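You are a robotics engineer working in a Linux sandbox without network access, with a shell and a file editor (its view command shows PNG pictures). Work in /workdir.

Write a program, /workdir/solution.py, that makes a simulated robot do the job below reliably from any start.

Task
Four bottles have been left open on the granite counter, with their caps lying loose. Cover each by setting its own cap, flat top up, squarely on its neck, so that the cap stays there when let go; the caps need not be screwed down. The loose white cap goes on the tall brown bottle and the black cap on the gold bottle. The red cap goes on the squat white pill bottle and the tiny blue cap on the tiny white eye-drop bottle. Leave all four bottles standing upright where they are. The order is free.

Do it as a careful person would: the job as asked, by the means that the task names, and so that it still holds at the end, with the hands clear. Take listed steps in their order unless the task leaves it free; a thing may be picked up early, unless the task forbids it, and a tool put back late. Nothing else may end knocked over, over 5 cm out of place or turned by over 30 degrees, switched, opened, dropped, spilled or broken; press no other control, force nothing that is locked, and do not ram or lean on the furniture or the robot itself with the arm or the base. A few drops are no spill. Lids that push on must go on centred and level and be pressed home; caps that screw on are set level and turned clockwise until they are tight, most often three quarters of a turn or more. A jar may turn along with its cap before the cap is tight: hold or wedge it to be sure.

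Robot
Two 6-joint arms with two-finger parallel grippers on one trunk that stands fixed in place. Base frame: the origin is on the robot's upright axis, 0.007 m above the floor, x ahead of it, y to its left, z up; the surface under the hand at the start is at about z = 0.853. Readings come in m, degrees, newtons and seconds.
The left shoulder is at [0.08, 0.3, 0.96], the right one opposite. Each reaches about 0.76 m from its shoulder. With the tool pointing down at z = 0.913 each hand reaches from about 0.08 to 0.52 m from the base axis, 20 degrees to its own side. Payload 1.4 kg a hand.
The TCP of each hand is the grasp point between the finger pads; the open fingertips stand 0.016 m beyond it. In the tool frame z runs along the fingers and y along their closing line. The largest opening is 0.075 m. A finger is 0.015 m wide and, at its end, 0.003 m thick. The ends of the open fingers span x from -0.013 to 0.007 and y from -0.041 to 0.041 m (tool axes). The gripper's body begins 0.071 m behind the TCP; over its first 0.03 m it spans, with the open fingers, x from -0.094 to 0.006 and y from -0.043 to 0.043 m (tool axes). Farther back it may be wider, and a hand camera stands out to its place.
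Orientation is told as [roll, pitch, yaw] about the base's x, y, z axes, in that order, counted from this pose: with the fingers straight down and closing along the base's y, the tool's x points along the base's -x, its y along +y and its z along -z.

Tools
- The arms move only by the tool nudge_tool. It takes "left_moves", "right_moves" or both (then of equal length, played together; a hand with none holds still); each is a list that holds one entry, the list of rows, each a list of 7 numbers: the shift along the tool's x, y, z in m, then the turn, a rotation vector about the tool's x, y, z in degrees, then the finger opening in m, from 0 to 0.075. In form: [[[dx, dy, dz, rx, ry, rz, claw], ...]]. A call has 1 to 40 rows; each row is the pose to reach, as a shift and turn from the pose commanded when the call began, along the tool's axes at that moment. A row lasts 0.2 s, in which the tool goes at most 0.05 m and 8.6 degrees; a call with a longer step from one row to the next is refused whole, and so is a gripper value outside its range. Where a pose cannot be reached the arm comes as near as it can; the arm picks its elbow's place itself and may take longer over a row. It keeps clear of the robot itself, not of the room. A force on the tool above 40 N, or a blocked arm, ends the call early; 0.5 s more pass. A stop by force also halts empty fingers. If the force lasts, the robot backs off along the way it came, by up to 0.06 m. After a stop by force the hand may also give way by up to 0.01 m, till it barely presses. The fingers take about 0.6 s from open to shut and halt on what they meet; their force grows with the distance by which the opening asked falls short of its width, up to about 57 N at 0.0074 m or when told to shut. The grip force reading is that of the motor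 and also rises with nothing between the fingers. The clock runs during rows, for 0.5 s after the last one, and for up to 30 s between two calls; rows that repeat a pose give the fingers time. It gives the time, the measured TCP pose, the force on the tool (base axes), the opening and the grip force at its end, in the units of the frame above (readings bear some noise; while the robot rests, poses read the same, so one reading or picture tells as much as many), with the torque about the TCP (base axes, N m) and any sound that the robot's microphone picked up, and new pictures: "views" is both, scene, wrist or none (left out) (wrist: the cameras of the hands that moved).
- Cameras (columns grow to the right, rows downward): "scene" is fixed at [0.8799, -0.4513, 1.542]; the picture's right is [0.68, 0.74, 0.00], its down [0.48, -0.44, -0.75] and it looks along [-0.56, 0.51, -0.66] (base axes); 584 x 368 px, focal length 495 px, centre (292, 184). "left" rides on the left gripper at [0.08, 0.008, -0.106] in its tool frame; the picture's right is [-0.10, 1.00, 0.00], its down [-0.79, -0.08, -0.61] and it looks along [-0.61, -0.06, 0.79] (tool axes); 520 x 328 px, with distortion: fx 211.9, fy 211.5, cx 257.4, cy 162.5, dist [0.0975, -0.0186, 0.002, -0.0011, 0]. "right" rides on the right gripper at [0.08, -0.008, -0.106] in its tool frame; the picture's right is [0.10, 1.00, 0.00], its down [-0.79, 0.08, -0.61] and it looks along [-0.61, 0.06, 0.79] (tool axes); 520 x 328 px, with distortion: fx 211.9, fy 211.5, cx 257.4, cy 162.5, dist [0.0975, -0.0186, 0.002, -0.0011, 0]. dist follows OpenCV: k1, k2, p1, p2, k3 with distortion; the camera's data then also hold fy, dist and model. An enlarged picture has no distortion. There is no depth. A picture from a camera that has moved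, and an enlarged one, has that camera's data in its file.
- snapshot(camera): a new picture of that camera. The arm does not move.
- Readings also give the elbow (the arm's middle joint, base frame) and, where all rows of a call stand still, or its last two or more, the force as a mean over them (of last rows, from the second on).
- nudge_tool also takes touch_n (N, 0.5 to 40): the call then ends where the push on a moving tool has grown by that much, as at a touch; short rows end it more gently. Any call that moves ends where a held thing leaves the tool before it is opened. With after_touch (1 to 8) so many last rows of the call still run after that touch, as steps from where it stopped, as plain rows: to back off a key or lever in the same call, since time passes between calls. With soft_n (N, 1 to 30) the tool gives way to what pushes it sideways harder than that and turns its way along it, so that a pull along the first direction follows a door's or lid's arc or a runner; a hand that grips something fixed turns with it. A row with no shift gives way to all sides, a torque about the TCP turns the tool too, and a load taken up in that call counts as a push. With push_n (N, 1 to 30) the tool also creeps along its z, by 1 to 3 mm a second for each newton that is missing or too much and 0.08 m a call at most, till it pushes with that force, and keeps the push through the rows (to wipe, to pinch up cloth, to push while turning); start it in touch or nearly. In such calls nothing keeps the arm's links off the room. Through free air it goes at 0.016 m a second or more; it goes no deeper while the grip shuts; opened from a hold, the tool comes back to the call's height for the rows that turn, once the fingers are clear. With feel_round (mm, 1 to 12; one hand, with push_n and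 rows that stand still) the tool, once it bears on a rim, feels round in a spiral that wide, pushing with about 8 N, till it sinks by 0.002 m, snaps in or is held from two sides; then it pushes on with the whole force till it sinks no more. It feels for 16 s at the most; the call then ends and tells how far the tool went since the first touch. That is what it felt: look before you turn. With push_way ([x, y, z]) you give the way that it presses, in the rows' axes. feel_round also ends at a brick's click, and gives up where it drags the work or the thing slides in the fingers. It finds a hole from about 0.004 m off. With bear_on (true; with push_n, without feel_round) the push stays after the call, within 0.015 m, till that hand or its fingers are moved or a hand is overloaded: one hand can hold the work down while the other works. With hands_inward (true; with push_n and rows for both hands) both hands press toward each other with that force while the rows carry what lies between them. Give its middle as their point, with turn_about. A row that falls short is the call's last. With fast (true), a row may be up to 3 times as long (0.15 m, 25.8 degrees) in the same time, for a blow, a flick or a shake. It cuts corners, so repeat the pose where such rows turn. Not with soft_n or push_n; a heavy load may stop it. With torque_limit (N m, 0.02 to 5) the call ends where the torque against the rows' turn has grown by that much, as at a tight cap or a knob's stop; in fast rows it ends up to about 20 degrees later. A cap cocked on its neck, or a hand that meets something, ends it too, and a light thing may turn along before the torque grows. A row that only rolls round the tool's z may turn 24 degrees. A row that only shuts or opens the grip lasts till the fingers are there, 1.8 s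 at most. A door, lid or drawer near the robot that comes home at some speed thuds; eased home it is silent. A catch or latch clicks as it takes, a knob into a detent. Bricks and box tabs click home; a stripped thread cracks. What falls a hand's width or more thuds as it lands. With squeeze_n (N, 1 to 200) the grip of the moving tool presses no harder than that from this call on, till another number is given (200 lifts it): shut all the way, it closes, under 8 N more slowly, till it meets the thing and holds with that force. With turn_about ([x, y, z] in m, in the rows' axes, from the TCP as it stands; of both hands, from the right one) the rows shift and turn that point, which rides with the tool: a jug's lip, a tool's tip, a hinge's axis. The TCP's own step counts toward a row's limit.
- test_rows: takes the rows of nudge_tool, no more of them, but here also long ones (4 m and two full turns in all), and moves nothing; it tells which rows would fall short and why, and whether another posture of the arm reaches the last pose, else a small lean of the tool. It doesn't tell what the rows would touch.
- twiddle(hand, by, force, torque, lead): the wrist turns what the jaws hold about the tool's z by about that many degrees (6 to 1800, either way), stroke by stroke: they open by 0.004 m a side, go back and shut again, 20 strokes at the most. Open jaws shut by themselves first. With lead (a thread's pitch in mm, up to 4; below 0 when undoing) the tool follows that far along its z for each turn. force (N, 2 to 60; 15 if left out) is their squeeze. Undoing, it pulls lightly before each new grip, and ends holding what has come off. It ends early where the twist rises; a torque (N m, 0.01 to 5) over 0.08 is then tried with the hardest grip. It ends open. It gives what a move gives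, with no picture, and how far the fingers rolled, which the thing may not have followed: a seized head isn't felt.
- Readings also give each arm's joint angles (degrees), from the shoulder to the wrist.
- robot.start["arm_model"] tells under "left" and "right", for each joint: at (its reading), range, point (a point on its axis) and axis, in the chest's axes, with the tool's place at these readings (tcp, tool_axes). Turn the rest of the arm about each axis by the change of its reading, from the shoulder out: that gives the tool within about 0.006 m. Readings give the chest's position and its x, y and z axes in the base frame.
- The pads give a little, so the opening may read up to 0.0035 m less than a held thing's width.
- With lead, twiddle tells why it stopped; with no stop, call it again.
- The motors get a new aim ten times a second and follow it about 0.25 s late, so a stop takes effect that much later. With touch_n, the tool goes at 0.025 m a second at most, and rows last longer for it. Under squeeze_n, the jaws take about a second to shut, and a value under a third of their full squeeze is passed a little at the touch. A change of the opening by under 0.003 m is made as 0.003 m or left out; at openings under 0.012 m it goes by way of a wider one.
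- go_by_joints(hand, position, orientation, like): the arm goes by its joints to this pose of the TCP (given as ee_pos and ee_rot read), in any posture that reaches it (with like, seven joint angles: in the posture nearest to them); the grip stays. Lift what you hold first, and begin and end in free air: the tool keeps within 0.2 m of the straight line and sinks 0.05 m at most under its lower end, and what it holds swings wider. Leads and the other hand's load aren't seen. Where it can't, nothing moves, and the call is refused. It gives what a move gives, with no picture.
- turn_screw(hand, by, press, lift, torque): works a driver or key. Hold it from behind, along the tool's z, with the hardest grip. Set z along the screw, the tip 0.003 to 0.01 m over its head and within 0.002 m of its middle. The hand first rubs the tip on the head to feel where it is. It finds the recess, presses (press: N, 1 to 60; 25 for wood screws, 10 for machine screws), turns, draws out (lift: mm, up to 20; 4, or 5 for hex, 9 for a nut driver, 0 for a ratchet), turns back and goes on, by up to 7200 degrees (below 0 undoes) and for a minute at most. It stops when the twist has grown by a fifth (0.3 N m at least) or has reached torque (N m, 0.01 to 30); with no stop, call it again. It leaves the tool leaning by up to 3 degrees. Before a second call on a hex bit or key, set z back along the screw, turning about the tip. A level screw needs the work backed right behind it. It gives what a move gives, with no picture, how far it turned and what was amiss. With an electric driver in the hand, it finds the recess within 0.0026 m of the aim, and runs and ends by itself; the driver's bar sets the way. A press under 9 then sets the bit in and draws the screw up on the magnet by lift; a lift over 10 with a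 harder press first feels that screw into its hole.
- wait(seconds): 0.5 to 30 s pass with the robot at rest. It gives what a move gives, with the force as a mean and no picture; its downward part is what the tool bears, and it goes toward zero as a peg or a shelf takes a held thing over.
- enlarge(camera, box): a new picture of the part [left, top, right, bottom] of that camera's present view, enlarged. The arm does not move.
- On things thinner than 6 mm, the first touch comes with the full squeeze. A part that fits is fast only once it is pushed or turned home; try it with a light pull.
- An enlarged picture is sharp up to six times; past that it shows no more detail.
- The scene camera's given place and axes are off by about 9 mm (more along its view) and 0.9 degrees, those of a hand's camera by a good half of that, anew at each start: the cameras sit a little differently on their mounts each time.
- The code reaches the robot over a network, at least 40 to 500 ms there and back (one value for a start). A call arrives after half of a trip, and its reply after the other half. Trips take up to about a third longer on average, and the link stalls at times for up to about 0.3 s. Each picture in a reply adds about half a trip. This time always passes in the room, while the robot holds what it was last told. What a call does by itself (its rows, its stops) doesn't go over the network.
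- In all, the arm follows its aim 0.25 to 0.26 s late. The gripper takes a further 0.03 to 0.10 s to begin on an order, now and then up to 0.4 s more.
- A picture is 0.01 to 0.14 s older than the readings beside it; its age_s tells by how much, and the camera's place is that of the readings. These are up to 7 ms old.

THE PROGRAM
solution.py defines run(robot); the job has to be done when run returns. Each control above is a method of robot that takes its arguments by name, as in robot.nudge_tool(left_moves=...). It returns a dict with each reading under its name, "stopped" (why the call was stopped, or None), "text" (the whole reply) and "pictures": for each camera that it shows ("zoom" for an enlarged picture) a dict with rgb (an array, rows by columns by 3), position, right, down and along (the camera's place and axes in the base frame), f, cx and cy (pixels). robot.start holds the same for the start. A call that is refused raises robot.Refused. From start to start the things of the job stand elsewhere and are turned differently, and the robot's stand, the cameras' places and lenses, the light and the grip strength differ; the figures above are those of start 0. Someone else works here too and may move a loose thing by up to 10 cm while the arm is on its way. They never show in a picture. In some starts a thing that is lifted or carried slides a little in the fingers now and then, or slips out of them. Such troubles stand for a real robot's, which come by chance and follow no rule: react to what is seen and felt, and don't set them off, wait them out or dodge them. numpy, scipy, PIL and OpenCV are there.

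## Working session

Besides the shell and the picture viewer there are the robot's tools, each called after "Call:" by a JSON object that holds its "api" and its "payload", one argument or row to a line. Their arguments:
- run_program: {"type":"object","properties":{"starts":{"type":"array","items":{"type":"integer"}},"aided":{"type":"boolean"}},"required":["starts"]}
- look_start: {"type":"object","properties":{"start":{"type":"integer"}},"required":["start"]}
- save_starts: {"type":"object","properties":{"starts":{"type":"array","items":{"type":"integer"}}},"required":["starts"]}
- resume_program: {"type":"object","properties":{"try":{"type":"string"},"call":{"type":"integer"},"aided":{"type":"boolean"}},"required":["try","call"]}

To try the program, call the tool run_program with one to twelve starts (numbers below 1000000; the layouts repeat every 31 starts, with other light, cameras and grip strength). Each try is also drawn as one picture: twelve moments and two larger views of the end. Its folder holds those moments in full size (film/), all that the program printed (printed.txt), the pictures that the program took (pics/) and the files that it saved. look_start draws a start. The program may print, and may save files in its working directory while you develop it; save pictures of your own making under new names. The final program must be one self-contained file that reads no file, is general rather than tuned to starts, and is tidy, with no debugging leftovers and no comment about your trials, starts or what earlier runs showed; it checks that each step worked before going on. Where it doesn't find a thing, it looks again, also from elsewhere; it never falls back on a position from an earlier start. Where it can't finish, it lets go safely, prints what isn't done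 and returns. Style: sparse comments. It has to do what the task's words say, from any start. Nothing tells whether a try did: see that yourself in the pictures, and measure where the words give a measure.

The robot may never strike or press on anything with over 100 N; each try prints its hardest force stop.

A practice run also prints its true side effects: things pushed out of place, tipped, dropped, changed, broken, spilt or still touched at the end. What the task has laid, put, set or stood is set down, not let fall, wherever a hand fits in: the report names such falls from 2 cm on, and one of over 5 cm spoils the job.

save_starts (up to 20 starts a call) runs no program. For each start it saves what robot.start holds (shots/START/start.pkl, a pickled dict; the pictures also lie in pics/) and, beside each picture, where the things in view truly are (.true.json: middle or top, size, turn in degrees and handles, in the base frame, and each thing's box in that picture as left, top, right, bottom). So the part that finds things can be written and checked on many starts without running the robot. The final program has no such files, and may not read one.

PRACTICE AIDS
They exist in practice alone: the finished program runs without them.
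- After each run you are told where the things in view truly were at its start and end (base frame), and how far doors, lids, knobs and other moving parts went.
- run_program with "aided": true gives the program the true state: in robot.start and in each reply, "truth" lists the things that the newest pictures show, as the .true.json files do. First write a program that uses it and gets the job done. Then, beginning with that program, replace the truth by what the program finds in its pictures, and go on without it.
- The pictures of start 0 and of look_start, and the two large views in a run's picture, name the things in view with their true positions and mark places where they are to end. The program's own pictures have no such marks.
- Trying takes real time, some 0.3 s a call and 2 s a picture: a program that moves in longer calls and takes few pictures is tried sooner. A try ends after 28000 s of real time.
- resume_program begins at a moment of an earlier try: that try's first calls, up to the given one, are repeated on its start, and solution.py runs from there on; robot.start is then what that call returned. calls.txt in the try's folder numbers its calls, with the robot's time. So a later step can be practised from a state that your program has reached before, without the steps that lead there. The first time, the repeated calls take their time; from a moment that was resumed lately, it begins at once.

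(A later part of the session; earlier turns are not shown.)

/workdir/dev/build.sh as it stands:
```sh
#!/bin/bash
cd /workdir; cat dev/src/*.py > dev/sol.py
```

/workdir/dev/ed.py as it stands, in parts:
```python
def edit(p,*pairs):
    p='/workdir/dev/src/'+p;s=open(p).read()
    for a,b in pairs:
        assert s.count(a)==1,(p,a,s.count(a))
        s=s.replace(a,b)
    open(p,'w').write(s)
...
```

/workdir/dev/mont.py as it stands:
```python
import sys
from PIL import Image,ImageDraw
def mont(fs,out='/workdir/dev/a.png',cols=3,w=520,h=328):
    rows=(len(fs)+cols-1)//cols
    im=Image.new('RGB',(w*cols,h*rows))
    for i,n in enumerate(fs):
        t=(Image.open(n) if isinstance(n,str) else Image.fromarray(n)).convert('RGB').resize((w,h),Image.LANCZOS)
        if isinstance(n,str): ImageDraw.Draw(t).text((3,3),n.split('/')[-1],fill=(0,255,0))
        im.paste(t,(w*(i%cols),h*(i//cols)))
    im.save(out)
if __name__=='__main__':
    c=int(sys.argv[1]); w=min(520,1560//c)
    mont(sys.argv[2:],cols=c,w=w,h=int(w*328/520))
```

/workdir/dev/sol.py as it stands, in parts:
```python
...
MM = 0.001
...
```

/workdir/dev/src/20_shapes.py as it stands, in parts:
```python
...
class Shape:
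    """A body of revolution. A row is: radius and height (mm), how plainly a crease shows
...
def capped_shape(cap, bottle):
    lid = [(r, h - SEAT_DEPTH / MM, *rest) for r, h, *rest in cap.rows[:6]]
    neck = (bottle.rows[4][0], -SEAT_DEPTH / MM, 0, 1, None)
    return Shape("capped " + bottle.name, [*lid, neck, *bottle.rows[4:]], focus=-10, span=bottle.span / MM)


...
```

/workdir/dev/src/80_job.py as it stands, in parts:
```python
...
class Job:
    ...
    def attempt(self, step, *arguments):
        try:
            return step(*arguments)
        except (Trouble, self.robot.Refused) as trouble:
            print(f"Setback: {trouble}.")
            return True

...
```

```bash
cd /workdir/dev && cat src/50_hand.py src/60_world.py src/70_plan.py
```

```text
# ---------------------------------------------------------------- cameras and hands

class Trouble(Exception):
    """A step did not work out; the job goes on from a fresh look."""


class Camera:
    pose = Pose(np.zeros(3), np.eye(3))

    def __init__(self, robot, name):
        self.robot, self.name = robot, name
        picture = robot.start["pictures"][name]
        self.lens = View.of(picture)
        self.bulge = picture.get("dist", (0, 0))[:2]
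        self.mount = self.pose.inverse().points(self.lens.eye)
        self.mount_axes = self.lens.axes @ self.pose.axes

    def placed(self, view, pose=None):
        pose = pose or self.pose
        view.eye, view.axes = pose.points(self.mount), self.mount_axes @ pose.axes.T
        return view

    @property
    def eye(self):
        return self.pose.points(self.mount)

    def pixel_of(self, point):
        lens = self.placed(self.lens)
        offset = lens.project(point) - lens.centre
        square = min(offset @ offset / lens.f ** 2, 2.0)
        return lens.centre + offset * (1 + self.bulge[0] * square + self.bulge[1] * square ** 2)

    def covers(self, point):
        return self.eye[2] > COUNTER_Z + 10 * MM and self.lens.shows(self.pixel_of(point), 10)

    def shoot(self, pixel, zoom):
        size = self.lens.size / zoom
        corner = np.clip(pixel - size / 2, 0, self.lens.size - size)
        reply = self.robot.enlarge(camera=self.name, box=np.r_[corner, corner + size].round(2).tolist())
        return self.placed(View.of(reply["pictures"]["zoom"]))

    def close_up(self, point, radius):
        lens = self.placed(self.lens)
        zoom = lens.size[1] / 2 * lens.depth(point) / (radius * lens.f)
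        return self.shoot(self.pixel_of(point), np.clip(zoom, 1, 6))

    def quarters(self):
        return [self.shoot(self.lens.size * corner, 1.7) for corner in np.ndindex(2, 2)]

    def doubt_at(self, point):
        return 0.0

    def register(self, seen, known, error):
        return degrees_between(seen.middle - self.eye, known.middle - self.eye) < 0.7

    def level(self, sightings):
        """Correct the camera so that what it has seen stands upright on the counter; give that."""
        rows = [np.diag([1 / (15 * MM), np.degrees(1), np.degrees(1), 0])]
        for seen in sightings:
            x, y, z = seen.middle - self.eye
            rows.append(np.array([[1, y, -x, resting_height(seen) - seen.middle[2]]]) / (0.012 * z))
            if seen.shape in BOTTLES:
                rows.append(np.array([[0, 1, 0, seen.axis[1]], [0, 0, -1, seen.axis[0]]]) / np.radians(1.5))
        rows = np.concatenate(rows)
        rise, roll, pitch = np.linalg.lstsq(rows[:, :3], rows[:, 3], rcond=None)[0]
        turn, eye = spin((roll, pitch, 0)), self.eye
        self.mount, self.mount_axes = eye + rise * UP, self.mount_axes @ turn.T
        return [seen.moved(rise * UP, turn, eye) for seen in sightings]

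    def blinds(self):
        return []


class Hand(Camera):
    """An arm's tool. What its camera sees of known things corrects the pose that the motors read."""

    def __init__(self, robot, name, side):
        self.name, self.side = name, side
        self.shift, self.lean = np.zeros(3), np.eye(3)
        self.doubt = np.diag([20 * MM, 20 * MM, 10 * MM, *np.radians([4, 4, 4])]) ** 2
        self.note(robot.start)
        self.aim, self.opening = self.read, WIDE_OPEN
        self.load, self.lag = None, np.zeros(6)
        super().__init__(robot, name)

    def note(self, reply):
        self.read = Pose.of(reply[self.name + "_ee_pos"], reply[self.name + "_ee_rot"])
        self.width = reply[self.name + "_width"]
        self.joints = posture(self.side, self.read)[0]

    @property
    def pose(self):
        return self.read.moved(self.shift, self.lean)

    def as_read(self, pose):
        return pose.moved(-self.shift, self.lean.T)

    def leeway(self, pose):
        return leeway(self.side, self.as_read(pose))

    def sway_at(self, point):
        return np.c_[np.eye(3), np.cross(point - self.pose.place, np.eye(3))]

    def doubt_at(self, point):
        sway = self.sway_at(point)
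        return np.sqrt(np.linalg.eigvalsh(sway @ self.doubt @ sway.T)[-1])

    @property
    def cap(self):
        return self.pose.carry(self.load)

    def solids(self):
        return hand_solids(self.pose, self.width)

    def blinds(self):
        return self.solids() + ([self.cap] if self.load else [])

    def loosen(self, shift, turn=0.0):
        self.doubt += np.diag([shift] * 3 + [turn] * 3) ** 2

    def register(self, seen, known, error):
        """Correct the hand's pose by a thing of known place; False if the two can't agree."""
        self.loosen(MM)
        sight = seen.middle - self.eye
        sway = np.r_[self.sway_at(seen.middle), np.c_[np.zeros((3, 3)), np.cross(seen.axis, np.eye(3))]]
        miss = np.r_[known.middle - seen.middle, known.axis - seen.axis]
        noise = np.diag([error] * 3 + [np.radians(4 if seen.shape in CAPS else 1.5)] * 3) ** 2
        noise[:3, :3] += np.outer(sight, sight) * (0.015 / seen.support ** 2) ** 2
        weight = np.linalg.inv(sway @ self.doubt @ sway.T + noise)
        if miss @ weight @ miss > 30:
            return False
        gain = self.doubt @ sway.T @ weight
        change = gain @ miss
        self.shift, self.lean = self.shift + change[:3], spin(change[3:]) @ self.lean
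        self.doubt -= gain @ sway @ self.doubt
        return True

    def calibrate(self):
        places = []
        for opening in (0.06, 0.045, 0.03, 0.052, 0.038):
            self.grip(opening)
            view = self.close_up(self.pose.points(np.array([0, 0, 0.012])), 0.032)
            place, score = find_camera(self.placed(view, Camera.pose), self.width)
            if score > 0.5:
                places.append(place)
            if len(places) == 3:
                break
        if places:
            self.mount = np.median(places, axis=0)

    def play(self, aims, **options):
        """Command a row for each pose, given as the motors read it."""
        for first in range(0, len(aims), 40):
            batch, before = aims[first:first + 40], self.joints
            twists = [self.aim.twist_to(aim).reshape(2, 3) @ self.aim.axes for aim in batch]
            rows = [np.r_[shift, np.degrees(turn), self.opening].tolist() for shift, turn in twists]
            reply = self.robot.nudge_tool(**{self.name + "_moves": [rows]}, **options)
            self.note(reply)
            turn = min(length(self.joints - before), 50)
            self.loosen((0.3 + 0.25 * turn) * MM, 0.0008 * turn)
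            astray = reply["stopped"] or "out of reach" in reply["text"] and leeway(self.side, batch[-1]) < 1
            self.aim = self.read if astray or length(batch[-1].place - self.read.place) > 25 * MM else batch[-1]
            if self.load and not self.spans(self.load.shape):
                lost, self.load = self.load, None
                raise Trouble(f"the {lost.shape.name} slipped out of the fingers")
            if reply["stopped"]:
                raise Trouble(f"the {self.name} arm was stopped: {reply['stopped']}")

    def spans(self, cap):
        return -5 * MM < self.width - 2 * cap.radius < 3 * MM

    def follow(self, poses, stride=0.025):
        aims = [self.aim]
        for pose in poses:
            aims += aims[-1].steps_to(self.as_read(pose), stride)
        self.play(aims[1:] + aims[-1:])

    def settle(self, pose):
        """Come down to a pose with every joint turning its usual way, so that the arm lags as it
        did last time. Then ease off, so that friction holds the joints where they are."""
        goal = self.as_read(pose).twisted(self.lag)
        descent = [bent(self.side, goal, RUN_UP * share) for share in (1, 1, 0.8, 0.6, 0.4, 0.2, 0, 0, 0.2)]
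        self.play(self.aim.steps_to(descent[0], 0.015) + descent)
        lag = self.read.twist_to(goal)
        self.lag = lag / max(1, length(lag[:3]) / (12 * MM))

    def dip(self, depth):
        """Lower the tool by the shoulder alone, while friction keeps the other joints still."""
        angle = np.degrees(depth / length((self.aim.place - arm_base(self.side))[:2]))
        self.play([bent(self.side, self.aim, angle * np.eye(6)[1])])

    def trim(self, miss):
        """Shift the held cap sideways by the wrist's joints, which move in the finest steps."""
        wrist, cap = np.eye(6)[3:5], self.load.origin
        effects = [self.lean @ (bent(self.side, self.read, one).points(cap) - self.read.points(cap))
                   for one in wrist]
        need = np.linalg.solve(np.transpose(effects)[:2], miss)
        step = np.sign(need) * np.clip(0.7 * abs(need), 0.12, 0.4) * (abs(need) > 0.05)
        self.play([bent(self.side, self.aim, step @ wrist)])

    def creep(self, mouth, final_gap):
        """Lower the held cap in small steps, keeping it over the mouth while it is above it."""
        allowance = self.cap.origin[2] - mouth[2] - final_gap + DEAD_BAND
        for _ in range(60):
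            *aside, gap = self.cap.origin - mouth
            if gap > 0.4 * MM and length(aside) > 0.25 * MM + 0.08 * gap:
                self.trim(-np.array(aside))
            elif gap > final_gap and allowance > 0:
                self.dip(2 * MM)
                allowance -= 2 * MM
            else:
                break

    def ease_up(self, height):
        for _ in range(12):
            if self.cap.origin[2] < height:
                self.dip(-3 * MM)

    def grip(self, opening, **options):
        self.opening = opening
        self.play([self.aim] * 3, **options)


# ---------------------------------------------------------------- the counter

def resting_height(thing):
    shape, upright = thing.shape, abs(thing.axis[2]) > 0.7
    return COUNTER_Z + (shape.focus - shape.low if upright else shape.radius)


def resting(shape, middle, axis=UP, support=0.0):
    """The shape at rest on the counter, under or over the given point."""
    thing = Thing(shape, middle - shape.focus * axis, axis, support)
    return thing.moved((resting_height(thing) - middle[2]) * UP)


def aloft(thing):
    return thing.middle[2] > resting_height(thing) + 25 * MM


def sunk(cap, bottle, depth):
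    *aside, gap = cap.origin - bottle.origin
    return length(aside) < 3 * MM and gap < -depth


def along_sight(eye, point, height):
    return eye + (point - eye) * (height - eye[2]) / (point[2] - eye[2])


def stray(point):
    return length(point[:2] - np.clip(point[:2], *WORK_AREA))


class Counter:
    """What stands where, in the scene camera's frame."""

    def __init__(self):
        self.things = {}
        self.edge = np.array([0.4, 0, COUNTER_Z]), np.array([1.0, 0, 0])

    def others(self, *shapes):
        return [thing for shape, thing in self.things.items() if shape not in shapes]

    def inward(self, points):
        return (points - self.edge[0]) @ self.edge[1]

    def screens(self, eye, thing, radius=0.0):
        """The other things that may stand between the eye and this one."""
        line = np.linspace(thing.middle, eye, 60)
        return [other for other in self.others(thing.shape)
                if gap_to(other, line) < thing.shape.span + radius]

    def exposed(self, eye, thing, blinds=()):
        """Whether most of a thing can be seen from the eye."""
        points, _, _, exact = thing.outline(eye, 4 * MM)
        seen = in_sight(points, eye, [*self.screens(eye, thing), *blinds])
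        return np.average(seen, weights=exact ** 2) > 0.6

    def sight(self, camera, guess, radius):
        if not camera.covers(guess.origin):
            return None
        view = camera.close_up(guess.middle, 1.3 * guess.shape.span + radius)
        slack = max(radius, 0.04 * length(guess.middle - view.eye))
        screens = [*self.screens(view.eye, guess, radius), *camera.blinds()]
        return locate([view], guess, radius, 3, screens, slack, 0.45)

    def confirm(self, camera, known, error=3 * MM):
        """How plainly the camera sees a thing about where it was. It takes its bearings from it."""
        if not self.exposed(camera.eye, known, camera.blinds()):
            return 0
        seen = self.sight(camera, known, 10 * MM + 2.5 * camera.doubt_at(known.middle))
        return seen.support if seen and camera.register(seen, known, error) else 0

    def grounded(self, camera, seen):
        """A thing's place, weighing its apparent size against the counter's height."""
        sight = seen.middle - camera.eye
        drop = resting_height(seen) - seen.middle[2]
        middle = seen.middle + sight * drop * sight[2] / (sight[2] ** 2 + 0.12 ** 2)
        return resting(seen.shape, middle, UP, seen.support)

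    def enter(self, thing):
        self.things[thing.shape] = thing

    def candidates(self, view, shape):
        spacing = 0.13 * view.f
        height = resting(shape, np.zeros(3)).middle[2]
        grid = [(np.arange(n) + 0.5) * size / n for size in view.size for n in [np.ceil(size / spacing)]]
        for pixel in itertools.product(*grid):
            middle = along_sight(view.eye, view.point_at(np.array(pixel), 1), height)
            radius = 0.075 * view.depth(middle)
            if radius > 5 * MM and stray(middle) < radius:
                guess = resting(shape, middle)
                stretch = 0.05 * (unit(view.eye - middle)[2] < 0.65)
                best = search(view, variants(view, guess, stretch, 0), radius)[0]
                yield resting(shape, along_sight(view.eye, best.middle, height), UP, best.support)

    def scan(self, camera, views, shape):
        """Whatever looks like a shape in these views and from close up, the likeliest first."""
        found = [thing for view in views for thing in self.candidates(view, shape)
                 if thing.support > 0.12 and not stray(thing.middle)]
        tried = []
        for thing in sorted(found, key=lambda thing: -thing.support):
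            beyond = camera.eye + 1.2 * (thing.middle - camera.eye)
            if len(tried) < 5 and in_sight(beyond[None], camera.eye, self.others(shape) + tried)[0]:
                tried.append(thing)
                yield from filter(None, [self.sight(camera, thing, 10 * MM)])

    def clearance(self, pose, opening, load=None, ignore=()):
        """How far a hand at this pose keeps from the things and the counter."""
        finger = FINGER + (0, opening / 2, 0)
        parts = [PALM, finger, finger * (1, -1, 1)]
        if load:
            parts.append(load.rim())
        points = pose.points(np.concatenate(parts))
        palm = points[:len(PALM)]
        gap = past_corner(-self.inward(palm), palm[:, 2] - COUNTER_Z).min() + 10 * MM
        for thing in self.others(*ignore):
            near = length(points[:, :2] - thing.origin[:2]) < thing.shape.radius + ROOMY
            near &= points[:, 2] < thing.origin[2] + CAP_HEIGHT + ROOMY
            if near.any():
                gap = min(gap, gap_to(thing, points[near]))
        return min(gap, ROOMY)


# ---------------------------------------------------------------- planning

def cheapest(options):
    return min(options, key=lambda option: option[0])


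def parked(hand):
    return Pose.tilted((0.28, 0.34 * hand.side, 1.12), 30, -10 * hand.side).moved(hand.shift, hand.lean)


def bearing(hand, point):
    x, y, _ = point - arm_base(hand.side)
    return np.degrees(np.arctan2(y, x))


def jaw_room(cap):
    return 2 * cap.radius + 18 * MM


def grasp_pose(cap, tilt, heading):
    """The pads span the cap's wall, and the fingertips end just above what it rests on."""
    axes = Pose.tilted(cap.origin, tilt, heading).axes
    place = cap.origin - axes @ PAD_POINT
    place[2] = cap.origin[2] + 3 * MM - axes[2] @ TIP_CORNER
    return Pose(place, axes)


def hover_pose(load, bottle, gap, axes):
    """The tool pose, turned least from these axes, that holds a cap level over a bottle."""
    axes = turn_onto(axes @ load.axis, bottle.axis) @ axes
    return Pose(bottle.origin + gap * bottle.axis - axes @ load.origin, axes)


def strain(leeway_left, gap):
    """How unwelcome a pose is, by its distance from joint limits and from things."""
    cost = 10 * ramp(leeway_left, 9, 0) ** 2 + 25 * ramp(gap, ROOMY, 0) ** 3
    return cost + HOPELESS * (leeway_left < 1 or gap < 4 * MM)


def best_heading(counter, hand, target, pose_at, opening, load=None):
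    def option(swing):
        pose = pose_at(bearing(hand, target.origin) + swing)
        room = min(hand.leeway(pose.moved(rise * UP)) for rise in (0, 10 * MM))
        gap = counter.clearance(pose, opening, load, [target.shape]) if room > 1 else 0
        blind = gap <= 0 or not counter.exposed(pose.points(hand.mount) + 0.02 * UP, target)
        return strain(room, gap) + (swing / 40) ** 2 + 6 * blind, pose, swing

    swing = cheapest(map(option, range(-84, 85, 7)))[2]
    return cheapest(map(option, range(swing - 4, swing + 5, 2)))[:2]


def plan_pick(counter, hand, cap, tilt):
    return best_heading(counter, hand, cap, lambda heading: grasp_pose(cap, tilt, heading),
                        jaw_room(cap.shape))


def plan_place(counter, hand, load, target):
    tilt = degrees_between(load.axis, -UP)

    def pose_at(heading):
        return hover_pose(load, target, 0, Pose.tilted(target.origin, tilt, heading).axes)

    cost, pose = best_heading(counter, hand, target, pose_at, jaw_room(load.shape), load)
    if target.shape in BOTTLES:
        cost += ((tilt - 28) / (14 if tilt > 28 else 3)) ** 2
    return cost, pose


def plan_transfer(counter, hands, cap, bottle):
    """The easiest way from cap to bottle, with a stop on the counter if need be: cost, hand, grasp."""
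    options = []
    for hand, tilt in itertools.product(hands, (2, 10, 18, *range(26, 79, 4))):
        cost, grasp = plan_pick(counter, hand, cap, tilt)
        onward = plan_place(counter, hand, grasp.inverse().carry(cap), bottle)[0] if cost < HOPELESS else cost
        options.append((cost + min(onward, REGRASP), hand, grasp))
    return cheapest(options)


def plan_set_down(counter, hands, hand):
    """A clear spot near the counter's edge, from which the held cap can go on to its bottle."""
    (corner, inward), shape = counter.edge, hand.load.shape
    bottle, options = counter.things.get(BOTTLE_OF[shape]), []
    for offset, depth in itertools.product(np.arange(-0.36, 0.37, 0.06), (0.06, 0.11)):
        spot = resting(shape, corner + depth * inward + offset * np.cross(UP, inward))
        cost, pose = plan_place(counter, hand, hand.load, spot)
        onward = plan_transfer(counter, hands, spot, bottle)[0] if bottle and cost < 10 else HOPELESS
        options.append((cost + onward, spot, pose))
    return cheapest(options)[1:]


def within_reach(hand, pose):
    """The pose, tilted outward as far as the arm needs to get there."""
    hinge = spin(np.radians(bearing(hand, pose.place)) * UP)[:, 1]
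    options = [pose.moved(0, spin(-np.radians(more) * hinge)) for more in range(0, 46, 3)]
    return max(options, key=lambda option: min(hand.leeway(option), 3))


def plan_route(counter, hand, goal):
    """Waypoints to the goal: up, across and down, no higher than it takes to keep clear."""
    start, options = hand.pose, []

    def gap(pose):
        return counter.clearance(pose, hand.width, hand.load)

    enough = min(35 * MM, gap(start) - 2 * MM, gap(goal) - 2 * MM)
    lowest = min(start.place[2], goal.place[2])
    for height in np.arange(lowest, max(lowest, SAFE_Z) + 0.03, 0.025):
        raised = [within_reach(hand, end.moved((height - end.place[2]) * UP)) if height > end.place[2]
                  else end for end in (start, goal)]
        legs = [start, *raised, goal]
        worst = min(gap(pose) for a, b in zip(legs, legs[1:]) for pose in a.steps_to(b, 0.015))
        options.append((-worst, legs[1:]))
        if worst >= enough:
            break
    return cheapest(options)[1]


def plan_witness(counter, witness, hand, bottle):
    """A pose from which the free hand's camera sees the bottle from the working hand's side."""
    ahead = unit((bottle.origin - hand.eye) * (1, 1, 0))
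    arm = np.linspace(arm_base(hand.side), bottle.origin, 20)
    arm = np.r_[arm, hand.pose.points(PALM)][:, :2]
    options = [(HOPELESS, parked(witness))]
    for angle, away, tilt in itertools.product(range(30, 111, 8), (0.2, 0.26, 0.34), (35, 50)):
        way = spin(-np.radians(angle) * witness.side * UP) @ ahead
        place = np.append((bottle.origin - away * way)[:2], SAFE_Z)
        pose = Pose.tilted(place, tilt, np.degrees(np.arctan2(way[1], way[0])))
        eye = pose.points(witness.mount)
        inward = counter.inward(np.array([eye, place])).max()
        apart = min(length(arm - point[:2]).min() for point in (eye, place))
        if witness.leeway(pose) > 3 and inward < 0.17 and apart > 0.15:
            screened = not counter.exposed(eye, bottle)
            cost = ((angle - 85) / 30) ** 2 + 8 * away + len(counter.screens(eye, bottle)) + 5 * screened
            options.append((cost, pose))
    return cheapest(options)[1]
```

```bash
cd /workdir/dev && cat src/80_job.py; cat rec.py logged.py
```

```text
# ---------------------------------------------------------------- the job

class Job:
    def __init__(self, robot):
        self.robot = robot
        self.scene = Camera(robot, "scene")
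        self.hands = [Hand(robot, "left", 1), Hand(robot, "right", -1)]
        self.cameras = [self.scene, *self.hands]
        self.counter = Counter()
        self.setbacks = dict.fromkeys(CAPS, 0)
        self.handled, self.doubted, self.approaches = set(), [], 0

    def travel(self, hand, goal):
        hand.follow(plan_route(self.counter, hand, within_reach(hand, goal)))

    def park(self):
        for hand in sorted(self.hands, key=lambda hand: self.counter.inward(hand.pose.place)):
            if length(hand.pose.place - parked(hand).place) > 0.03:
                self.travel(hand, parked(hand))

    def prepare(self):
        counter, scene = self.counter, self.scene
        for hand in self.hands:
            hand.follow([hand.pose.moved((-0.02, 0, 0.11)), parked(hand)])
            hand.calibrate()
        sightings, views = [], scene.quarters()
        for shape in BOTTLES + CAPS:
            for seen in counter.scan(scene, views, shape):
                if seen.support > PLAIN:
                    sightings.append(seen)
                    counter.enter(counter.grounded(scene, seen))
                    break
        for seen in scene.level(sightings):
            counter.enter(counter.grounded(scene, seen))
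        if sightings:
            counter.edge = find_counter_edge(scene.shoot(0, 1), counter.others())

    def missing(self):
        """The shapes to look for, tall ones first."""
        known = {*self.counter.things, *(hand.load.shape for hand in self.hands if hand.load)}
        caps = [cap for cap in CAPS if CAPPED[cap] not in known]
        joined = [CAPPED[cap] for cap in caps if cap in self.handled and not {cap, BOTTLE_OF[cap]} & known]
        return [shape for shape in [*joined, *map(BOTTLE_OF.get, caps), *caps] if shape not in known]

    def take_bearings(self, camera, target, count=3):
        """Fix the pose of a camera that has moved by the things round a target, bottles first."""
        def distance(thing):
            return length((thing.origin - target.origin)[:2])

        if camera.doubt_at(target.origin) < 4 * MM:
            return
        marks = sorted(self.counter.others(target.shape), key=lambda t: distance(t) + 0.15 * (t.shape in CAPS))
        for thing in marks[:count + 2]:
            if count:
                count -= self.counter.confirm(camera, thing, 1.5 * MM + 0.015 * distance(thing)) > 0

    def evidence(self, thing, cameras):
        for camera in cameras:
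            self.take_bearings(camera, thing, 2)
            yield self.counter.confirm(camera, thing)

    def refresh(self, known):
        """Keep a thing on the counter in mind only if some camera still sees it there."""
        counter, scene = self.counter, self.scene
        del counter.things[known.shape]
        seen = counter.sight(scene, known, 25 * MM)
        if seen and seen.support > (FAIR if counter.exposed(scene.eye, seen) else PLAIN):
            counter.enter(counter.grounded(scene, seen))
        elif any(self.evidence(known, self.hands)):
            counter.enter(known)

    def lookouts(self):
        """The cameras where they are, and then the hands' cameras at other places."""
        yield from self.cameras
        for (y, heading), hand in itertools.product(((0.1, 5), (0.5, -35)), self.hands):
            self.travel(hand, Pose.tilted((0.33, y * hand.side, 1.12), 20, heading * hand.side))
            yield hand
            self.park()

    def hunt(self):
        """Look for what is missing. A doubtful find counts only if nothing plainer turns up."""
        counter, leads = self.counter, []
        middle = Thing(None, counter.edge[0] + 0.1 * counter.edge[1])
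        for camera in self.lookouts():
            self.take_bearings(camera, middle, 4)
            views, seconds = camera.quarters(), [other for other in self.cameras if other is not camera]
            for shape in self.missing():
                for seen in counter.scan(camera, views, shape) if shape in self.missing() else ():
                    thing = counter.grounded(camera, seen)
                    if thing.support <= PLAIN:
                        thing.support += sum(max(mark - 0.5, 0) for mark in self.evidence(thing, seconds))
                    if thing.support > PLAIN:
                        counter.enter(thing)
                        break
                    leads.append(thing)
            if not self.missing():
                break
        for lead in sorted(leads, key=lambda lead: -lead.support):
            if lead.support > FAIR and lead.shape in self.missing():
                counter.enter(lead)

    def survey(self):
        """Draw back, check that all is where it was, and look for what is not."""
        things = self.counter.things
        self.park()
        for cap in self.handled:
            if BOTTLE_OF[cap] in things and (cap in self.missing() or cap in things and aloft(things[cap])):
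                self.inspect(cap, things[BOTTLE_OF[cap]])
        for thing in self.counter.others():
            if not aloft(thing):
                self.refresh(thing)
        if self.missing():
            self.hunt()
            self.park()

    def inspect(self, shape, bottle):
        """Note how a cap that no hand holds sits on its bottle, if it is there."""
        counter = self.counter
        counter.things.pop(shape, None)
        guess = Thing(shape, bottle.origin - SEAT_DEPTH * UP)
        views = self.neck_views(bottle, guess)
        cap = self.cap_in(views, guess, 3, 0.6) or self.cap_in(views, guess, 15, 0.45)
        if cap and sunk(cap, bottle, 0.7 * SEAT_DEPTH):
            counter.enter(Thing(CAPPED[shape], counter.things.pop(bottle.shape).origin))
        elif cap:
            counter.enter(cap)

    def neck_views(self, bottle, cap):
        """Pictures of a neck and the cap over it, each placed by the neck as it shows it."""
        views, middle = [], (cap.middle + bottle.middle) / 2
        for camera in sorted(self.cameras, key=lambda camera: length(camera.eye - middle)):
            if camera.covers(middle):
                radius = 7 * MM + 2 * camera.doubt_at(middle)
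                view = camera.close_up(middle, length(cap.middle - middle) + 1.2 * cap.shape.span + radius)
                screens = [cap, *self.counter.screens(view.eye, bottle)]
                neck = locate([view], bottle, radius, 2, screens, max(radius, 0.03 * view.depth(middle)), 0.4)
                if neck:
                    views.append(view.anchored(neck, bottle))
                    camera.register(neck, bottle, 0.3 * MM)
        return views

    def cap_in(self, views, guess, sway, need):
        screens = {thing for view in views for thing in self.counter.screens(view.eye, guess)
                   if thing.shape is not BOTTLE_OF[guess.shape]}
        nearest = min(self.hands, key=lambda hand: length(hand.pose.place - guess.origin))
        radius = (4 + 0.6 * sway) * MM
        return views and locate(views, guess, radius, sway, [*screens, *nearest.solids()], 3 * MM, need)

    def gauge(self, hand, bottle):
        """The held cap's pose over the bottle. It may have slid in the fingers."""
        views = self.neck_views(bottle, hand.cap)
        for sway, need in ((5, 0.55), (15, 0.4)):
            cap = self.cap_in(views, hand.cap, sway, need)
            if cap:
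                hand.load = hand.pose.inverse().carry(cap)
                return cap
        raise Trouble(f"the {hand.load.shape.name} is not seen over the {bottle.shape.name}")

    def check_way(self, hand, things):
        """Look whether these have been moved. One that a survey has since borne out was only hidden."""
        cameras = sorted(self.cameras, key=lambda camera: camera not in (self.scene, hand))
        for thing in things:
            hidden = any(length(thing.origin - place) < 4 * MM for place in self.doubted)
            if not any(self.evidence(thing, cameras)) and not hidden:
                self.doubted.append(thing.origin)
                raise Trouble(f"the {thing.shape.name} is not seen where it was")

    def bottles_near(self, *points):
        return [thing for thing in self.counter.others(*CAPS)
                if length((np.array(points) - thing.origin)[:, :2]).min() < 0.2]

    def home_in(self, hand, target):
        """Fix the hand's pose by its target; where that is hidden, another camera has to see it."""
        self.take_bearings(hand, target, 1)
        hand.loosen(3 * MM)
        if not self.counter.confirm(hand, target, 0.5 * MM):
            self.check_way(hand, [target])

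    def stand_off(self, hand, pose, target):
        x, y, _ = np.cross(pose.axes[:, 1], UP)
        place = pose.place - 0.1 * np.array([x, y, 0])
        self.travel(hand, Pose.tilted((*place[:2], SAFE_Z), 32, np.degrees(np.arctan2(y, x))))
        self.take_bearings(hand, target)
        self.check_way(hand, self.bottles_near(place, pose.place))

    def pick(self, hand, cap, grasp):
        shape = cap.shape
        hand.opening = jaw_room(shape)
        self.take_bearings(hand, cap, 2)
        self.stand_off(hand, grasp, cap)
        for rise in (0.12, 0.06):
            self.travel(hand, grasp.moved(rise * UP))
            self.home_in(hand, cap)
        hand.settle(within_reach(hand, grasp.moved(0.022 * UP)))
        self.home_in(hand, cap)
        hand.settle(grasp.moved(3 * MM * UP))
        for _ in range(4):
            if length(hand.pose.place - grasp.place) > 1.8 * MM:
                hand.settle(grasp)
        if length(hand.pose.place - grasp.place) > 5 * MM:
            raise Trouble(f"the fingers did not get down round the {shape.name}")
        hand.grip(0, squeeze_n=SQUEEZE)
        if not hand.spans(shape):
            hand.grip(jaw_room(shape))
            raise Trouble(f"the fingers did not close on the {shape.name}")
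        load = hand.pose.inverse().carry(self.counter.things.pop(shape))
        hand.load = Thing(shape, load.origin * (1, 0, 1), load.axis * (1, 0, 1))
        self.handled.add(shape)
        hand.follow([within_reach(hand, grasp.moved(0.03 * UP))], 0.012)

    def approach(self, hand, bottle, pose):
        witness = self.hands[hand is self.hands[0]]
        self.check_way(hand, self.bottles_near(hand.pose.place, pose.place))
        self.travel(hand, pose.moved(0.035 * UP))
        self.home_in(hand, bottle)
        witness.opening = WIDE_OPEN
        self.travel(witness, plan_witness(self.counter, witness, hand, bottle))
        self.take_bearings(witness, bottle, 1)
        self.gauge(hand, bottle)
        level = hover_pose(hand.load, bottle, 10 * MM, pose.axes)
        if length(level.twist_to(pose)[3:]) > np.radians(10):
            raise Trouble(f"the {hand.load.shape.name} has turned in the fingers")
        hand.settle(level)

    def seat(self, hand, bottle):
        """Line the cap up and lower it, again and again, until it is seen all the way on the neck."""
        axes = hand.pose.axes
        for _ in range(25):
            cap = self.gauge(hand, bottle)
            *aside, gap = cap.origin - bottle.origin
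            if sunk(cap, bottle, 0.8 * SEAT_DEPTH):
                return
            if sunk(cap, bottle, 1.5 * MM):
                hand.creep(bottle.origin, MM - SEAT_DEPTH)
                continue
            hand.ease_up(bottle.origin[2] + 1.5 * MM)
            if length(aside) > 4 * MM or degrees_between(cap.axis, UP) > 3.5:
                hand.settle(hover_pose(hand.load, bottle, 7 * MM, axes))
            else:
                hand.creep(bottle.origin, 4 * MM if gap > 6 * MM else -3 * MM)
        raise Trouble(f"the {cap.shape.name} would not go over the neck")

    def let_go(self, hand):
        self.counter.enter(hand.cap)
        shape, hand.load, self.doubted = hand.load.shape, None, []
        hand.grip(jaw_room(shape))
        hand.follow([within_reach(hand, hand.pose.moved(0.035 * UP))], 0.008)

    def set_down(self, hand):
        spot, pose = plan_set_down(self.counter, self.hands, hand)
        self.stand_off(hand, pose, spot)
        self.travel(hand, pose.moved(0.04 * UP))
        self.take_bearings(hand, spot, 2)
        hand.settle(pose.moved(6 * MM * UP))
        hand.creep(hand.cap.origin, -12 * MM)
        self.let_go(hand)

    def next_pick(self):
        things = self.counter.things
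        plans = [(*plan_transfer(self.counter, self.hands, things[cap], things[bottle]), things[cap])
                 for cap, bottle in PAIRS if cap in things and bottle in things]
        plans = [(cost + 15 * self.setbacks[cap.shape], hand, cap, grasp) for cost, hand, grasp, cap in plans]
        cost, *choice = cheapest([*plans, [HOPELESS]])
        return choice if cost < HOPELESS else None

    def advance(self):
        """Take one cap as far as it will go; False when nothing is left that can be done."""
        self.survey()
        hand = next((hand for hand in self.hands if hand.load), None)
        if not hand:
            choice = self.next_pick()
            if not choice:
                return False
            hand, cap, grasp = choice
            self.setbacks[cap.shape] += 1
            self.pick(hand, cap, grasp)
            self.approaches = 0
        bottle = self.counter.things.get(BOTTLE_OF[hand.load.shape])
        cost, pose = plan_place(self.counter, hand, hand.load, bottle) if bottle else (HOPELESS, None)
        self.approaches += 1
        if cost > REGRASP or self.approaches > 3:
            self.set_down(hand)
        else:
            self.approach(hand, bottle, pose)
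            self.seat(hand, bottle)
            self.let_go(hand)
        return True

    def attempt(self, step, *arguments):
        try:
            return step(*arguments)
        except (Trouble, self.robot.Refused) as trouble:
            print(f"Setback: {trouble}.")
            return True

    def work(self):
        self.attempt(self.prepare)
        for _ in range(24):
            if not self.attempt(self.advance):
                break
        for hand in self.hands:
            if hand.load:
                self.attempt(self.set_down, hand)
        self.attempt(self.park)
        for cap, bottle in PAIRS:
            if CAPPED[cap] not in self.counter.things:
                print(f"Not done: the {cap.name} is not seen on the {bottle.name}.")


def run(robot):
    Job(robot).work()
"""dev-only: logs what sol does"""
import sys,time,pickle,traceback; sys.path.insert(0,'/workdir/dev')
import sol
from sol import *
np.set_printoptions(precision=1,suppress=True,linewidth=200)
TN=['fish oil','pain relief','eye drops','peroxide']
NAME={}
for n,(c,b) in zip(TN,PAIRS): NAME[b]=n;NAME[c]=n+' cap';NAME[CAPPED[c]]=n+'*'
class S: clock=0;T={};calls=0;locs=[];views=[];data=[];f=None;last=None;held=[]
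def log(*a):
    if S.f is None: S.f=open('log.txt','w')
    print('%5.1f c%d'%(S.clock,S.calls),*a,file=S.f,flush=True)
def mm(v): return np.round(np.array(v)*1000,1)
def lean(a): return np.round(np.degrees(a[:2]),1)
class Rec:
    def __init__(s,robot):
        s.rb=robot;s.start=robot.start;s.Refused=robot.Refused;s.upd(robot.start)
    def upd(s,r):
        S.clock=r.get('clock',S.clock)
        for t in r.get('truth',[]):
            if sum(u['name']==t['name'] for u in r['truth'])>1 or 'tablet' in t['name'] or 'link' in t['name']: continue
            o=S.T.get(t['name']);S.T[t['name']]=t
            if o and t['name'] not in S.held and (length(np.array(o['centre'])-t['centre'])>.0015 or abs(o['tilt']-t['tilt'])>1): log('TRUTH moved',t['name'],mm(np.array(t['centre'])-o['centre']),t['tilt'])
    def __getattr__(s,n):
        def f(**k):
            S.calls+=1
            r=getattr(s.rb,n)(**k);s.upd(r)
            if n!='enlarge':
                S.last=r
                for l in r['text'].split('\n'):
                    if not l.startswith(('clock','left_','right_','chest')) and 'joints allow' not in l: log('TEXT',l[:200])
            return r
        return f
_locate=sol.locate
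def pack(t): return ('solid',t.corners) if isinstance(t,Solid) else t and (NAME[t.shape],t.origin,t.axis,t.support)
def locate2(views,guess,radius,sway,others,slack,need):
    t=_locate(views,guess,radius,sway,others,slack,-1)
    S.locs.append(dict(views=[(S.ids[id(v.rgb)],v.eye,v.axes,v.f,v.centre) for v in views],guess=pack(guess),radius=radius,sway=sway,others=[pack(o) for o in others],slack=slack,res=pack(t),truth=dict(S.T),caller=sys._getframe(1).f_code.co_name))
    log('  L%d'%(len(S.locs)-1),'+'.join(S.views[S.ids[id(v.rgb)]][1] for v in views),guess.shape.name,'r%.0f d%.0f'%(radius*1000,views[0].depth(guess.origin)*1000),mm(t.origin-guess.origin),lean(t.axis),'s%.2f'%t.support,'' if t.support>need else 'MISS')
    return t if t.support>need else None
S.ids={}
def shot(r,s,*a):
    S.ids[id(r.rgb)]=len(S.views);S.views.append((cv2.imencode('.png',r.rgb.astype(np.uint8))[1],s.name))
sol.locate=locate2
def wrap(obj,name,before=None,after=None):
    f=getattr(obj,name)
    def g(*a,**k):
        if before: before(*a,**k)
        r=f(*a,**k)
        if after: after(r,*a,**k)
        return r
    setattr(obj,name,g)
wrap(Camera,'shoot',after=shot)
def true_mid(sh):
    t=S.T.get(NAME[sh].strip('*'))
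    if not t: return np.full(3,np.nan)
    return np.array(t['centre'])+(sh.focus-(sh.low+sh.high*(sh in CAPS))/2)*UP
def rpy(P): return Rotation.from_matrix(P.axes*(-1,1,-1)).as_euler('xyz',degrees=True)
wrap(Counter,'enter',after=lambda r,s,t:log('ENTER',t.shape.name,mm(t.origin),np.round(t.axis*100).astype(int),'s%.2f'%t.support,'err',mm(s.things[t.shape].middle-true_mid(t.shape))))
wrap(Hand,'register',after=lambda r,s,*a:log('     reg',r,mm(s.shift),Rotation.from_matrix(s.lean).as_rotvec(degrees=True)))
wrap(Hand,'calibrate',after=lambda r,s:log('mount',s.name,mm(s.mount)))
wrap(Hand,'follow',after=lambda r,s,p,*a,**k:log('follow',s.name,[int(x.place[2]*1000) for x in p[:-1]],mm(p[-1].place),rpy(p[-1]),'err',mm(s.pose.place-p[-1].place),'w%.1f'%(s.width*1000)))
wrap(Hand,'settle',after=lambda r,s,p,*a,**k:log('settle',s.name,mm(p.place),rpy(p),'lee %.1f'%s.leeway(p),'err',mm(s.pose.place-p.place),'jl',str(np.round(100*(posture(s.side,s.aim)[0]-posture(s.side,s.read)[0])).astype(int)),'w%.1f'%(s.width*1000)))
wrap(Hand,'creep',before=lambda s,*d:setattr(S,'c0',S.calls),after=lambda r,s,m,g:log('creep',mm(g),'->',mm(s.cap.origin-m),'n',S.calls-S.c0,'lee %.1f'%s.leeway(s.pose),'w%.1f'%(s.width*1000)))
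wrap(Job,'survey',before=lambda s:log('SURVEY'),after=lambda r,s:log('SURVEYED missing',[x.name for x in s.missing()]))
wrap(Job,'pick',before=lambda s,h,c,g:log('PICK',c.shape.name,h.name,rpy(g)))
wrap(Job,'seat',before=lambda s,*a:setattr(S,'g0',S.ng),after=lambda r,s,h,b:(log('SEATED',b.shape.name,S.ng-S.g0),print(h.load.shape.name,S.ng-S.g0,end='; ')))
sol.print=lambda *a:(log('PRINT',*a),print(*a))
S.ng=0
wrap(Job,'gauge',before=lambda *a:setattr(S,'ng',S.ng+1))
wrap(sol,'plan_transfer',after=lambda r,c,h,cap,b:log('PLAN',cap.shape.name,'%.1f'%r[0],r[1].name,rpy(r[2])))
def true_rel(b):
    c,t=S.T.get(NAME[b.shape]+' cap'),S.T.get(NAME[b.shape])
    return (mm(np.array(c['centre'])-t['centre']-(.008-b.shape.low/2)*UP),c['tilt'],t['tilt']) if c and t else ()
wrap(Job,'gauge',after=lambda r,s,h,b:log('GAUGE',mm(r.origin-b.origin),lean(r.axis),'s%.2f'%r.support,'load',mm(h.load.origin),'%.0f'%degrees_between(h.load.axis,-UP),'true',*true_rel(b)))
wrap(Job,'set_down',before=lambda s,h:(log('SETDOWN'),print('SETDOWN',end='; ')))
wrap(Hand,'play',before=lambda s,*a,**k:s.load and setattr(S,'held',[NAME[s.load.shape]]))
wrap(Job,'survey',after=lambda r,s:setattr(S,'held',[NAME[h.load.shape] for h in s.hands if h.load]))
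def main(robot,fn):
    t0=time.process_time()
    try: fn(Rec(robot))
    except Exception: log(traceback.format_exc());print(traceback.format_exc()[-300:])
    log('cpu',time.process_time()-t0)
    pickle.dump(dict(locs=S.locs,views=S.views,data=S.data),open('log.pkl','wb'))
import sys; sys.path.insert(0,'/workdir/dev')
from rec import *
def run(robot): main(robot,sol.run)
```

```bash
cd /workdir/dev && cat capped_test.py tools.py ed.py tr.sh; ls ../runs | tail -20
```

```text
from tools import *
import tools,collections
R=[r for r in pickle.load(open('sups.pkl','rb')) if 'cap' not in r[2] and r[4]]
G=collections.defaultdict(list);last=None
for k,r in enumerate(R):
    if k%(3 if '*' in r[2] else 12): continue
    if r[0]!=last: tools._logs.clear();last=r[0]
    l=getloc(r[0],r[1]);g=l['guess'];n=r[2].strip('*')
    t=locate(l['views'],Thing(SH2[n+'*'],g.origin),l['radius'],3,[o for o in l['others'] if getattr(o,'shape',0) is not SH[n+' cap']],l['slack'],-1)
    G[r[2],r[3]].append(t.support)
    if '*' in r[2] and t.support<.6: print(r[0],r[1],r[2],'%.2f %.2f'%(r[5],t.support))
for k in sorted(G): print(k,len(G[k]),np.percentile(G[k],[0,10,50,90,100]))
import sys,pickle,glob; sys.path.insert(0,'/workdir/dev')
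from sol import *
import sol
from mont import mont
np.set_printoptions(precision=2,suppress=True,linewidth=200)
TN=['fish oil','pain relief','eye drops','peroxide']
SH={}
for n,(c,b) in zip(TN,PAIRS): SH[n]=b;SH[n+' cap']=c
SH2=dict(SH,**{n+'*':CAPPED[c] for n,c in zip(TN,CAPS)})
def true_thing(T,n):
    t=T[n];p=np.array(t['centre']);s=SH[n]
    p[2]+= -.008 if 'cap' in n else -s.low/2
    return Thing(s,p)
def draw(view,things,scale=2,crop=None,flip=False,text=None,edges=False):
    im=cv2.resize(np.clip(view.rgb,0,255).astype(np.uint8),None,fx=scale,fy=scale,interpolation=cv2.INTER_CUBIC)
    for t in things:
        if t is None: continue
        P,_,pl,ex=t.outline(view.eye,5*view.depth(t.origin)/view.f,[o for o in things if o is not t and o is not None])
        for u,e in zip(view.project(P),ex):
            cv2.circle(im,tuple(int(v) for v in np.clip(np.round(((u+.5)*scale-.5)*16),-1e6,1e6)),16,(0,255,0) if e>.6 else (0,255,255),-1,cv2.LINE_AA,4)
    if crop:
        t=things[0];u=view.project(t.middle)*scale;r=crop*t.shape.span*view.f/view.depth(t.origin)*scale
        im=cv2.getRectSubPix(im,(int(2*r),int(2*r)),tuple(map(float,u)))
    if flip: im=np.ascontiguousarray(im[::-1,::-1])
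    if text: cv2.putText(im,text,(4,int(im.shape[0]*.07)+4),0,im.shape[1]/800+.15,(255,0,255),1+im.shape[1]//400)
    return im
_logs={}
def load(run):
    if run not in _logs: _logs[run]=pickle.load(open(f'/workdir/runs/{run}/log.pkl','rb'))
    return _logs[run]
def unpack(p): return p and (Thing(SH2[p[0]],*p[1:]) if p[0]!='solid' else Solid(p[1]))
def getloc(run,i):
    D=load(run);l=dict(D['locs'][i])
    if 'view' in l:
        v=D['views'][l['view']];l['views']=[View(cv2.imdecode(v[1],1),*v[2:6])];l['cams']=[v[6]]
    else:
        l['cams']=[D['views'][v[0]][1] for v in l['views']];l['views']=[View(cv2.imdecode(D['views'][v[0]][0],1),*v[1:]) for v in l['views']]
    l['view'],l['cam']=l['views'][0],l['cams'][0]
    l['guess'],l['res']=unpack(l['guess']),unpack(l['res']);l['others']=[unpack(o) for o in l['others']]
    return l
def drawloc(l,res=None,crop=1.7,text='',size=390):
    v=l['view'];t=res or l['res'];u=v.project(t.middle);r=crop*t.shape.span*v.f/v.depth(t.origin) if crop else 170
    if not crop: u=v.size/2
    k=size/(2*r);sg=1 if l['cam']=='scene' else -1
    M=np.c_[np.eye(2)*k*sg,size/2-k*sg*u]
    im=cv2.warpAffine((255*(v.rgb/255)**.7).astype(np.uint8),M,(size,size),flags=cv2.INTER_CUBIC)
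    P,_,pl,ex=t.outline(v.eye,9/k*v.depth(t.origin)/v.f,l['others'])
    for q,e in zip(v.project(P)*k*sg+M[:,2],ex):
        cv2.circle(im,tuple(int(x) for x in np.clip(np.round(q*16),-1e6,1e6)),14,(0,255,0) if e>.6 else (0,255,255),-1,cv2.LINE_AA,4)
    cv2.putText(im,text+' %.2f'%t.support,(4,16),0,.5,(255,0,255),2)
    return im
def show(items,cols=4,crop=1.7):
    size=min(390,1560//cols)
    mont([drawloc(dict(l,view=v,cam=c),crop=crop,text=f'{r[9:]}:{i}',size=size) for r,i in items for l in [getloc(r,i)] for v,c in zip(l['views'],l['cams'])],cols=cols,w=size,h=size)
def edit(p,*pairs):
    p='/workdir/dev/src/'+p;s=open(p).read()
    for a,b in pairs:
        assert s.count(a)==1,(p,a,s.count(a))
        s=s.replace(a,b)
    open(p,'w').write(s)
def between(p,a,b,new):
    p='/workdir/dev/src/'+p;s=open(p).read();i=s.index(a);j=s.index(b,i)
    open(p,'w').write(s[:i]+new+s[j:])
#!/bin/bash
# tr.sh run n-th-trouble lines-before
awk -v N=$2 -v B=${3:-14} '{l[NR]=$0} /PRINT/{c++; if(c==N){for(i=NR-B;i<=NR;i++)print l[i]; exit}}' /workdir/runs/$1/log.txt | cut -c1-165
018_start16
018_start29
018_start6
019_start101
019_start102
019_start103
019_start107
020_start107
021_start139
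021_start141
021_start142
021_start144
021_start145
021_start146
021_start147
021_start148
021_start149
021_start150
021_start151
021_start152
```

```bash
cd /workdir/dev && python3 - <<'E'
from ed import *
edit('20_shapes.py',('''    return Shape("capped " + bottle.name, [*lid, neck, *bottle.rows[4:]], focus=-10, span=bottle.span / MM)
''','''    collar = [(*row[:4], None) for row in bottle.rows[4:9]]
    rows = [*lid, neck, *collar, *bottle.rows[9:]]
    return Shape("capped " + bottle.name, rows, focus=-10, span=bottle.span / MM)
'''))
E
./build.sh && time python3 capped_test.py
```

```text
('eye drops', False) 11 [0.09 0.1  0.25 0.31 0.31]
('eye drops', True) 10 [0.19 0.33 0.38 0.51 0.55]
('eye drops*', False) 11 [0.81 0.84 0.87 0.89 0.9 ]
('eye drops*', True) 31 [0.82 0.84 0.86 0.89 0.9 ]
('fish oil', False) 16 [0.   0.   0.05 0.15 0.23]
('fish oil', True) 12 [0.06 0.09 0.36 0.43 0.46]
('fish oil*', False) 22 [0.75 0.82 0.86 0.9  0.94]
('fish oil*', True) 23 [0.83 0.84 0.87 0.92 0.92]
('pain relief', False) 11 [0.04 0.04 0.11 0.48 0.49]
('pain relief', True) 7 [0.25 0.26 0.43 0.5  0.53]
('pain relief*', False) 29 [0.85 0.87 0.9  0.92 0.94]
('pain relief*', True) 9 [0.84 0.85 0.87 0.89 0.89]
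('peroxide', False) 10 [0.04 0.09 0.27 0.36 0.43]
('peroxide', True) 9 [0.08 0.22 0.4  0.58 0.58]
('peroxide*', False) 4 [0.67 0.68 0.75 0.84 0.86]
('peroxide*', True) 22 [0.81 0.83 0.86 0.88 0.89]
real	0m38.999s
user	0m38.547s
sys	0m0.529s
```

```bash
cd /workdir/dev && python3 - <<'E'
from ed import *
edit('80_job.py',('''        for hand in self.hands:
            if hand.load:
                self.attempt(self.set_down, hand)
''','''        for hand in 3 * self.hands:
            if hand.load:
                self.attempt(self.set_down, hand)
'''))
E
./build.sh && cp logged.py ../solution.py && python3 -c "import sol"
```

```text
(no output)
```

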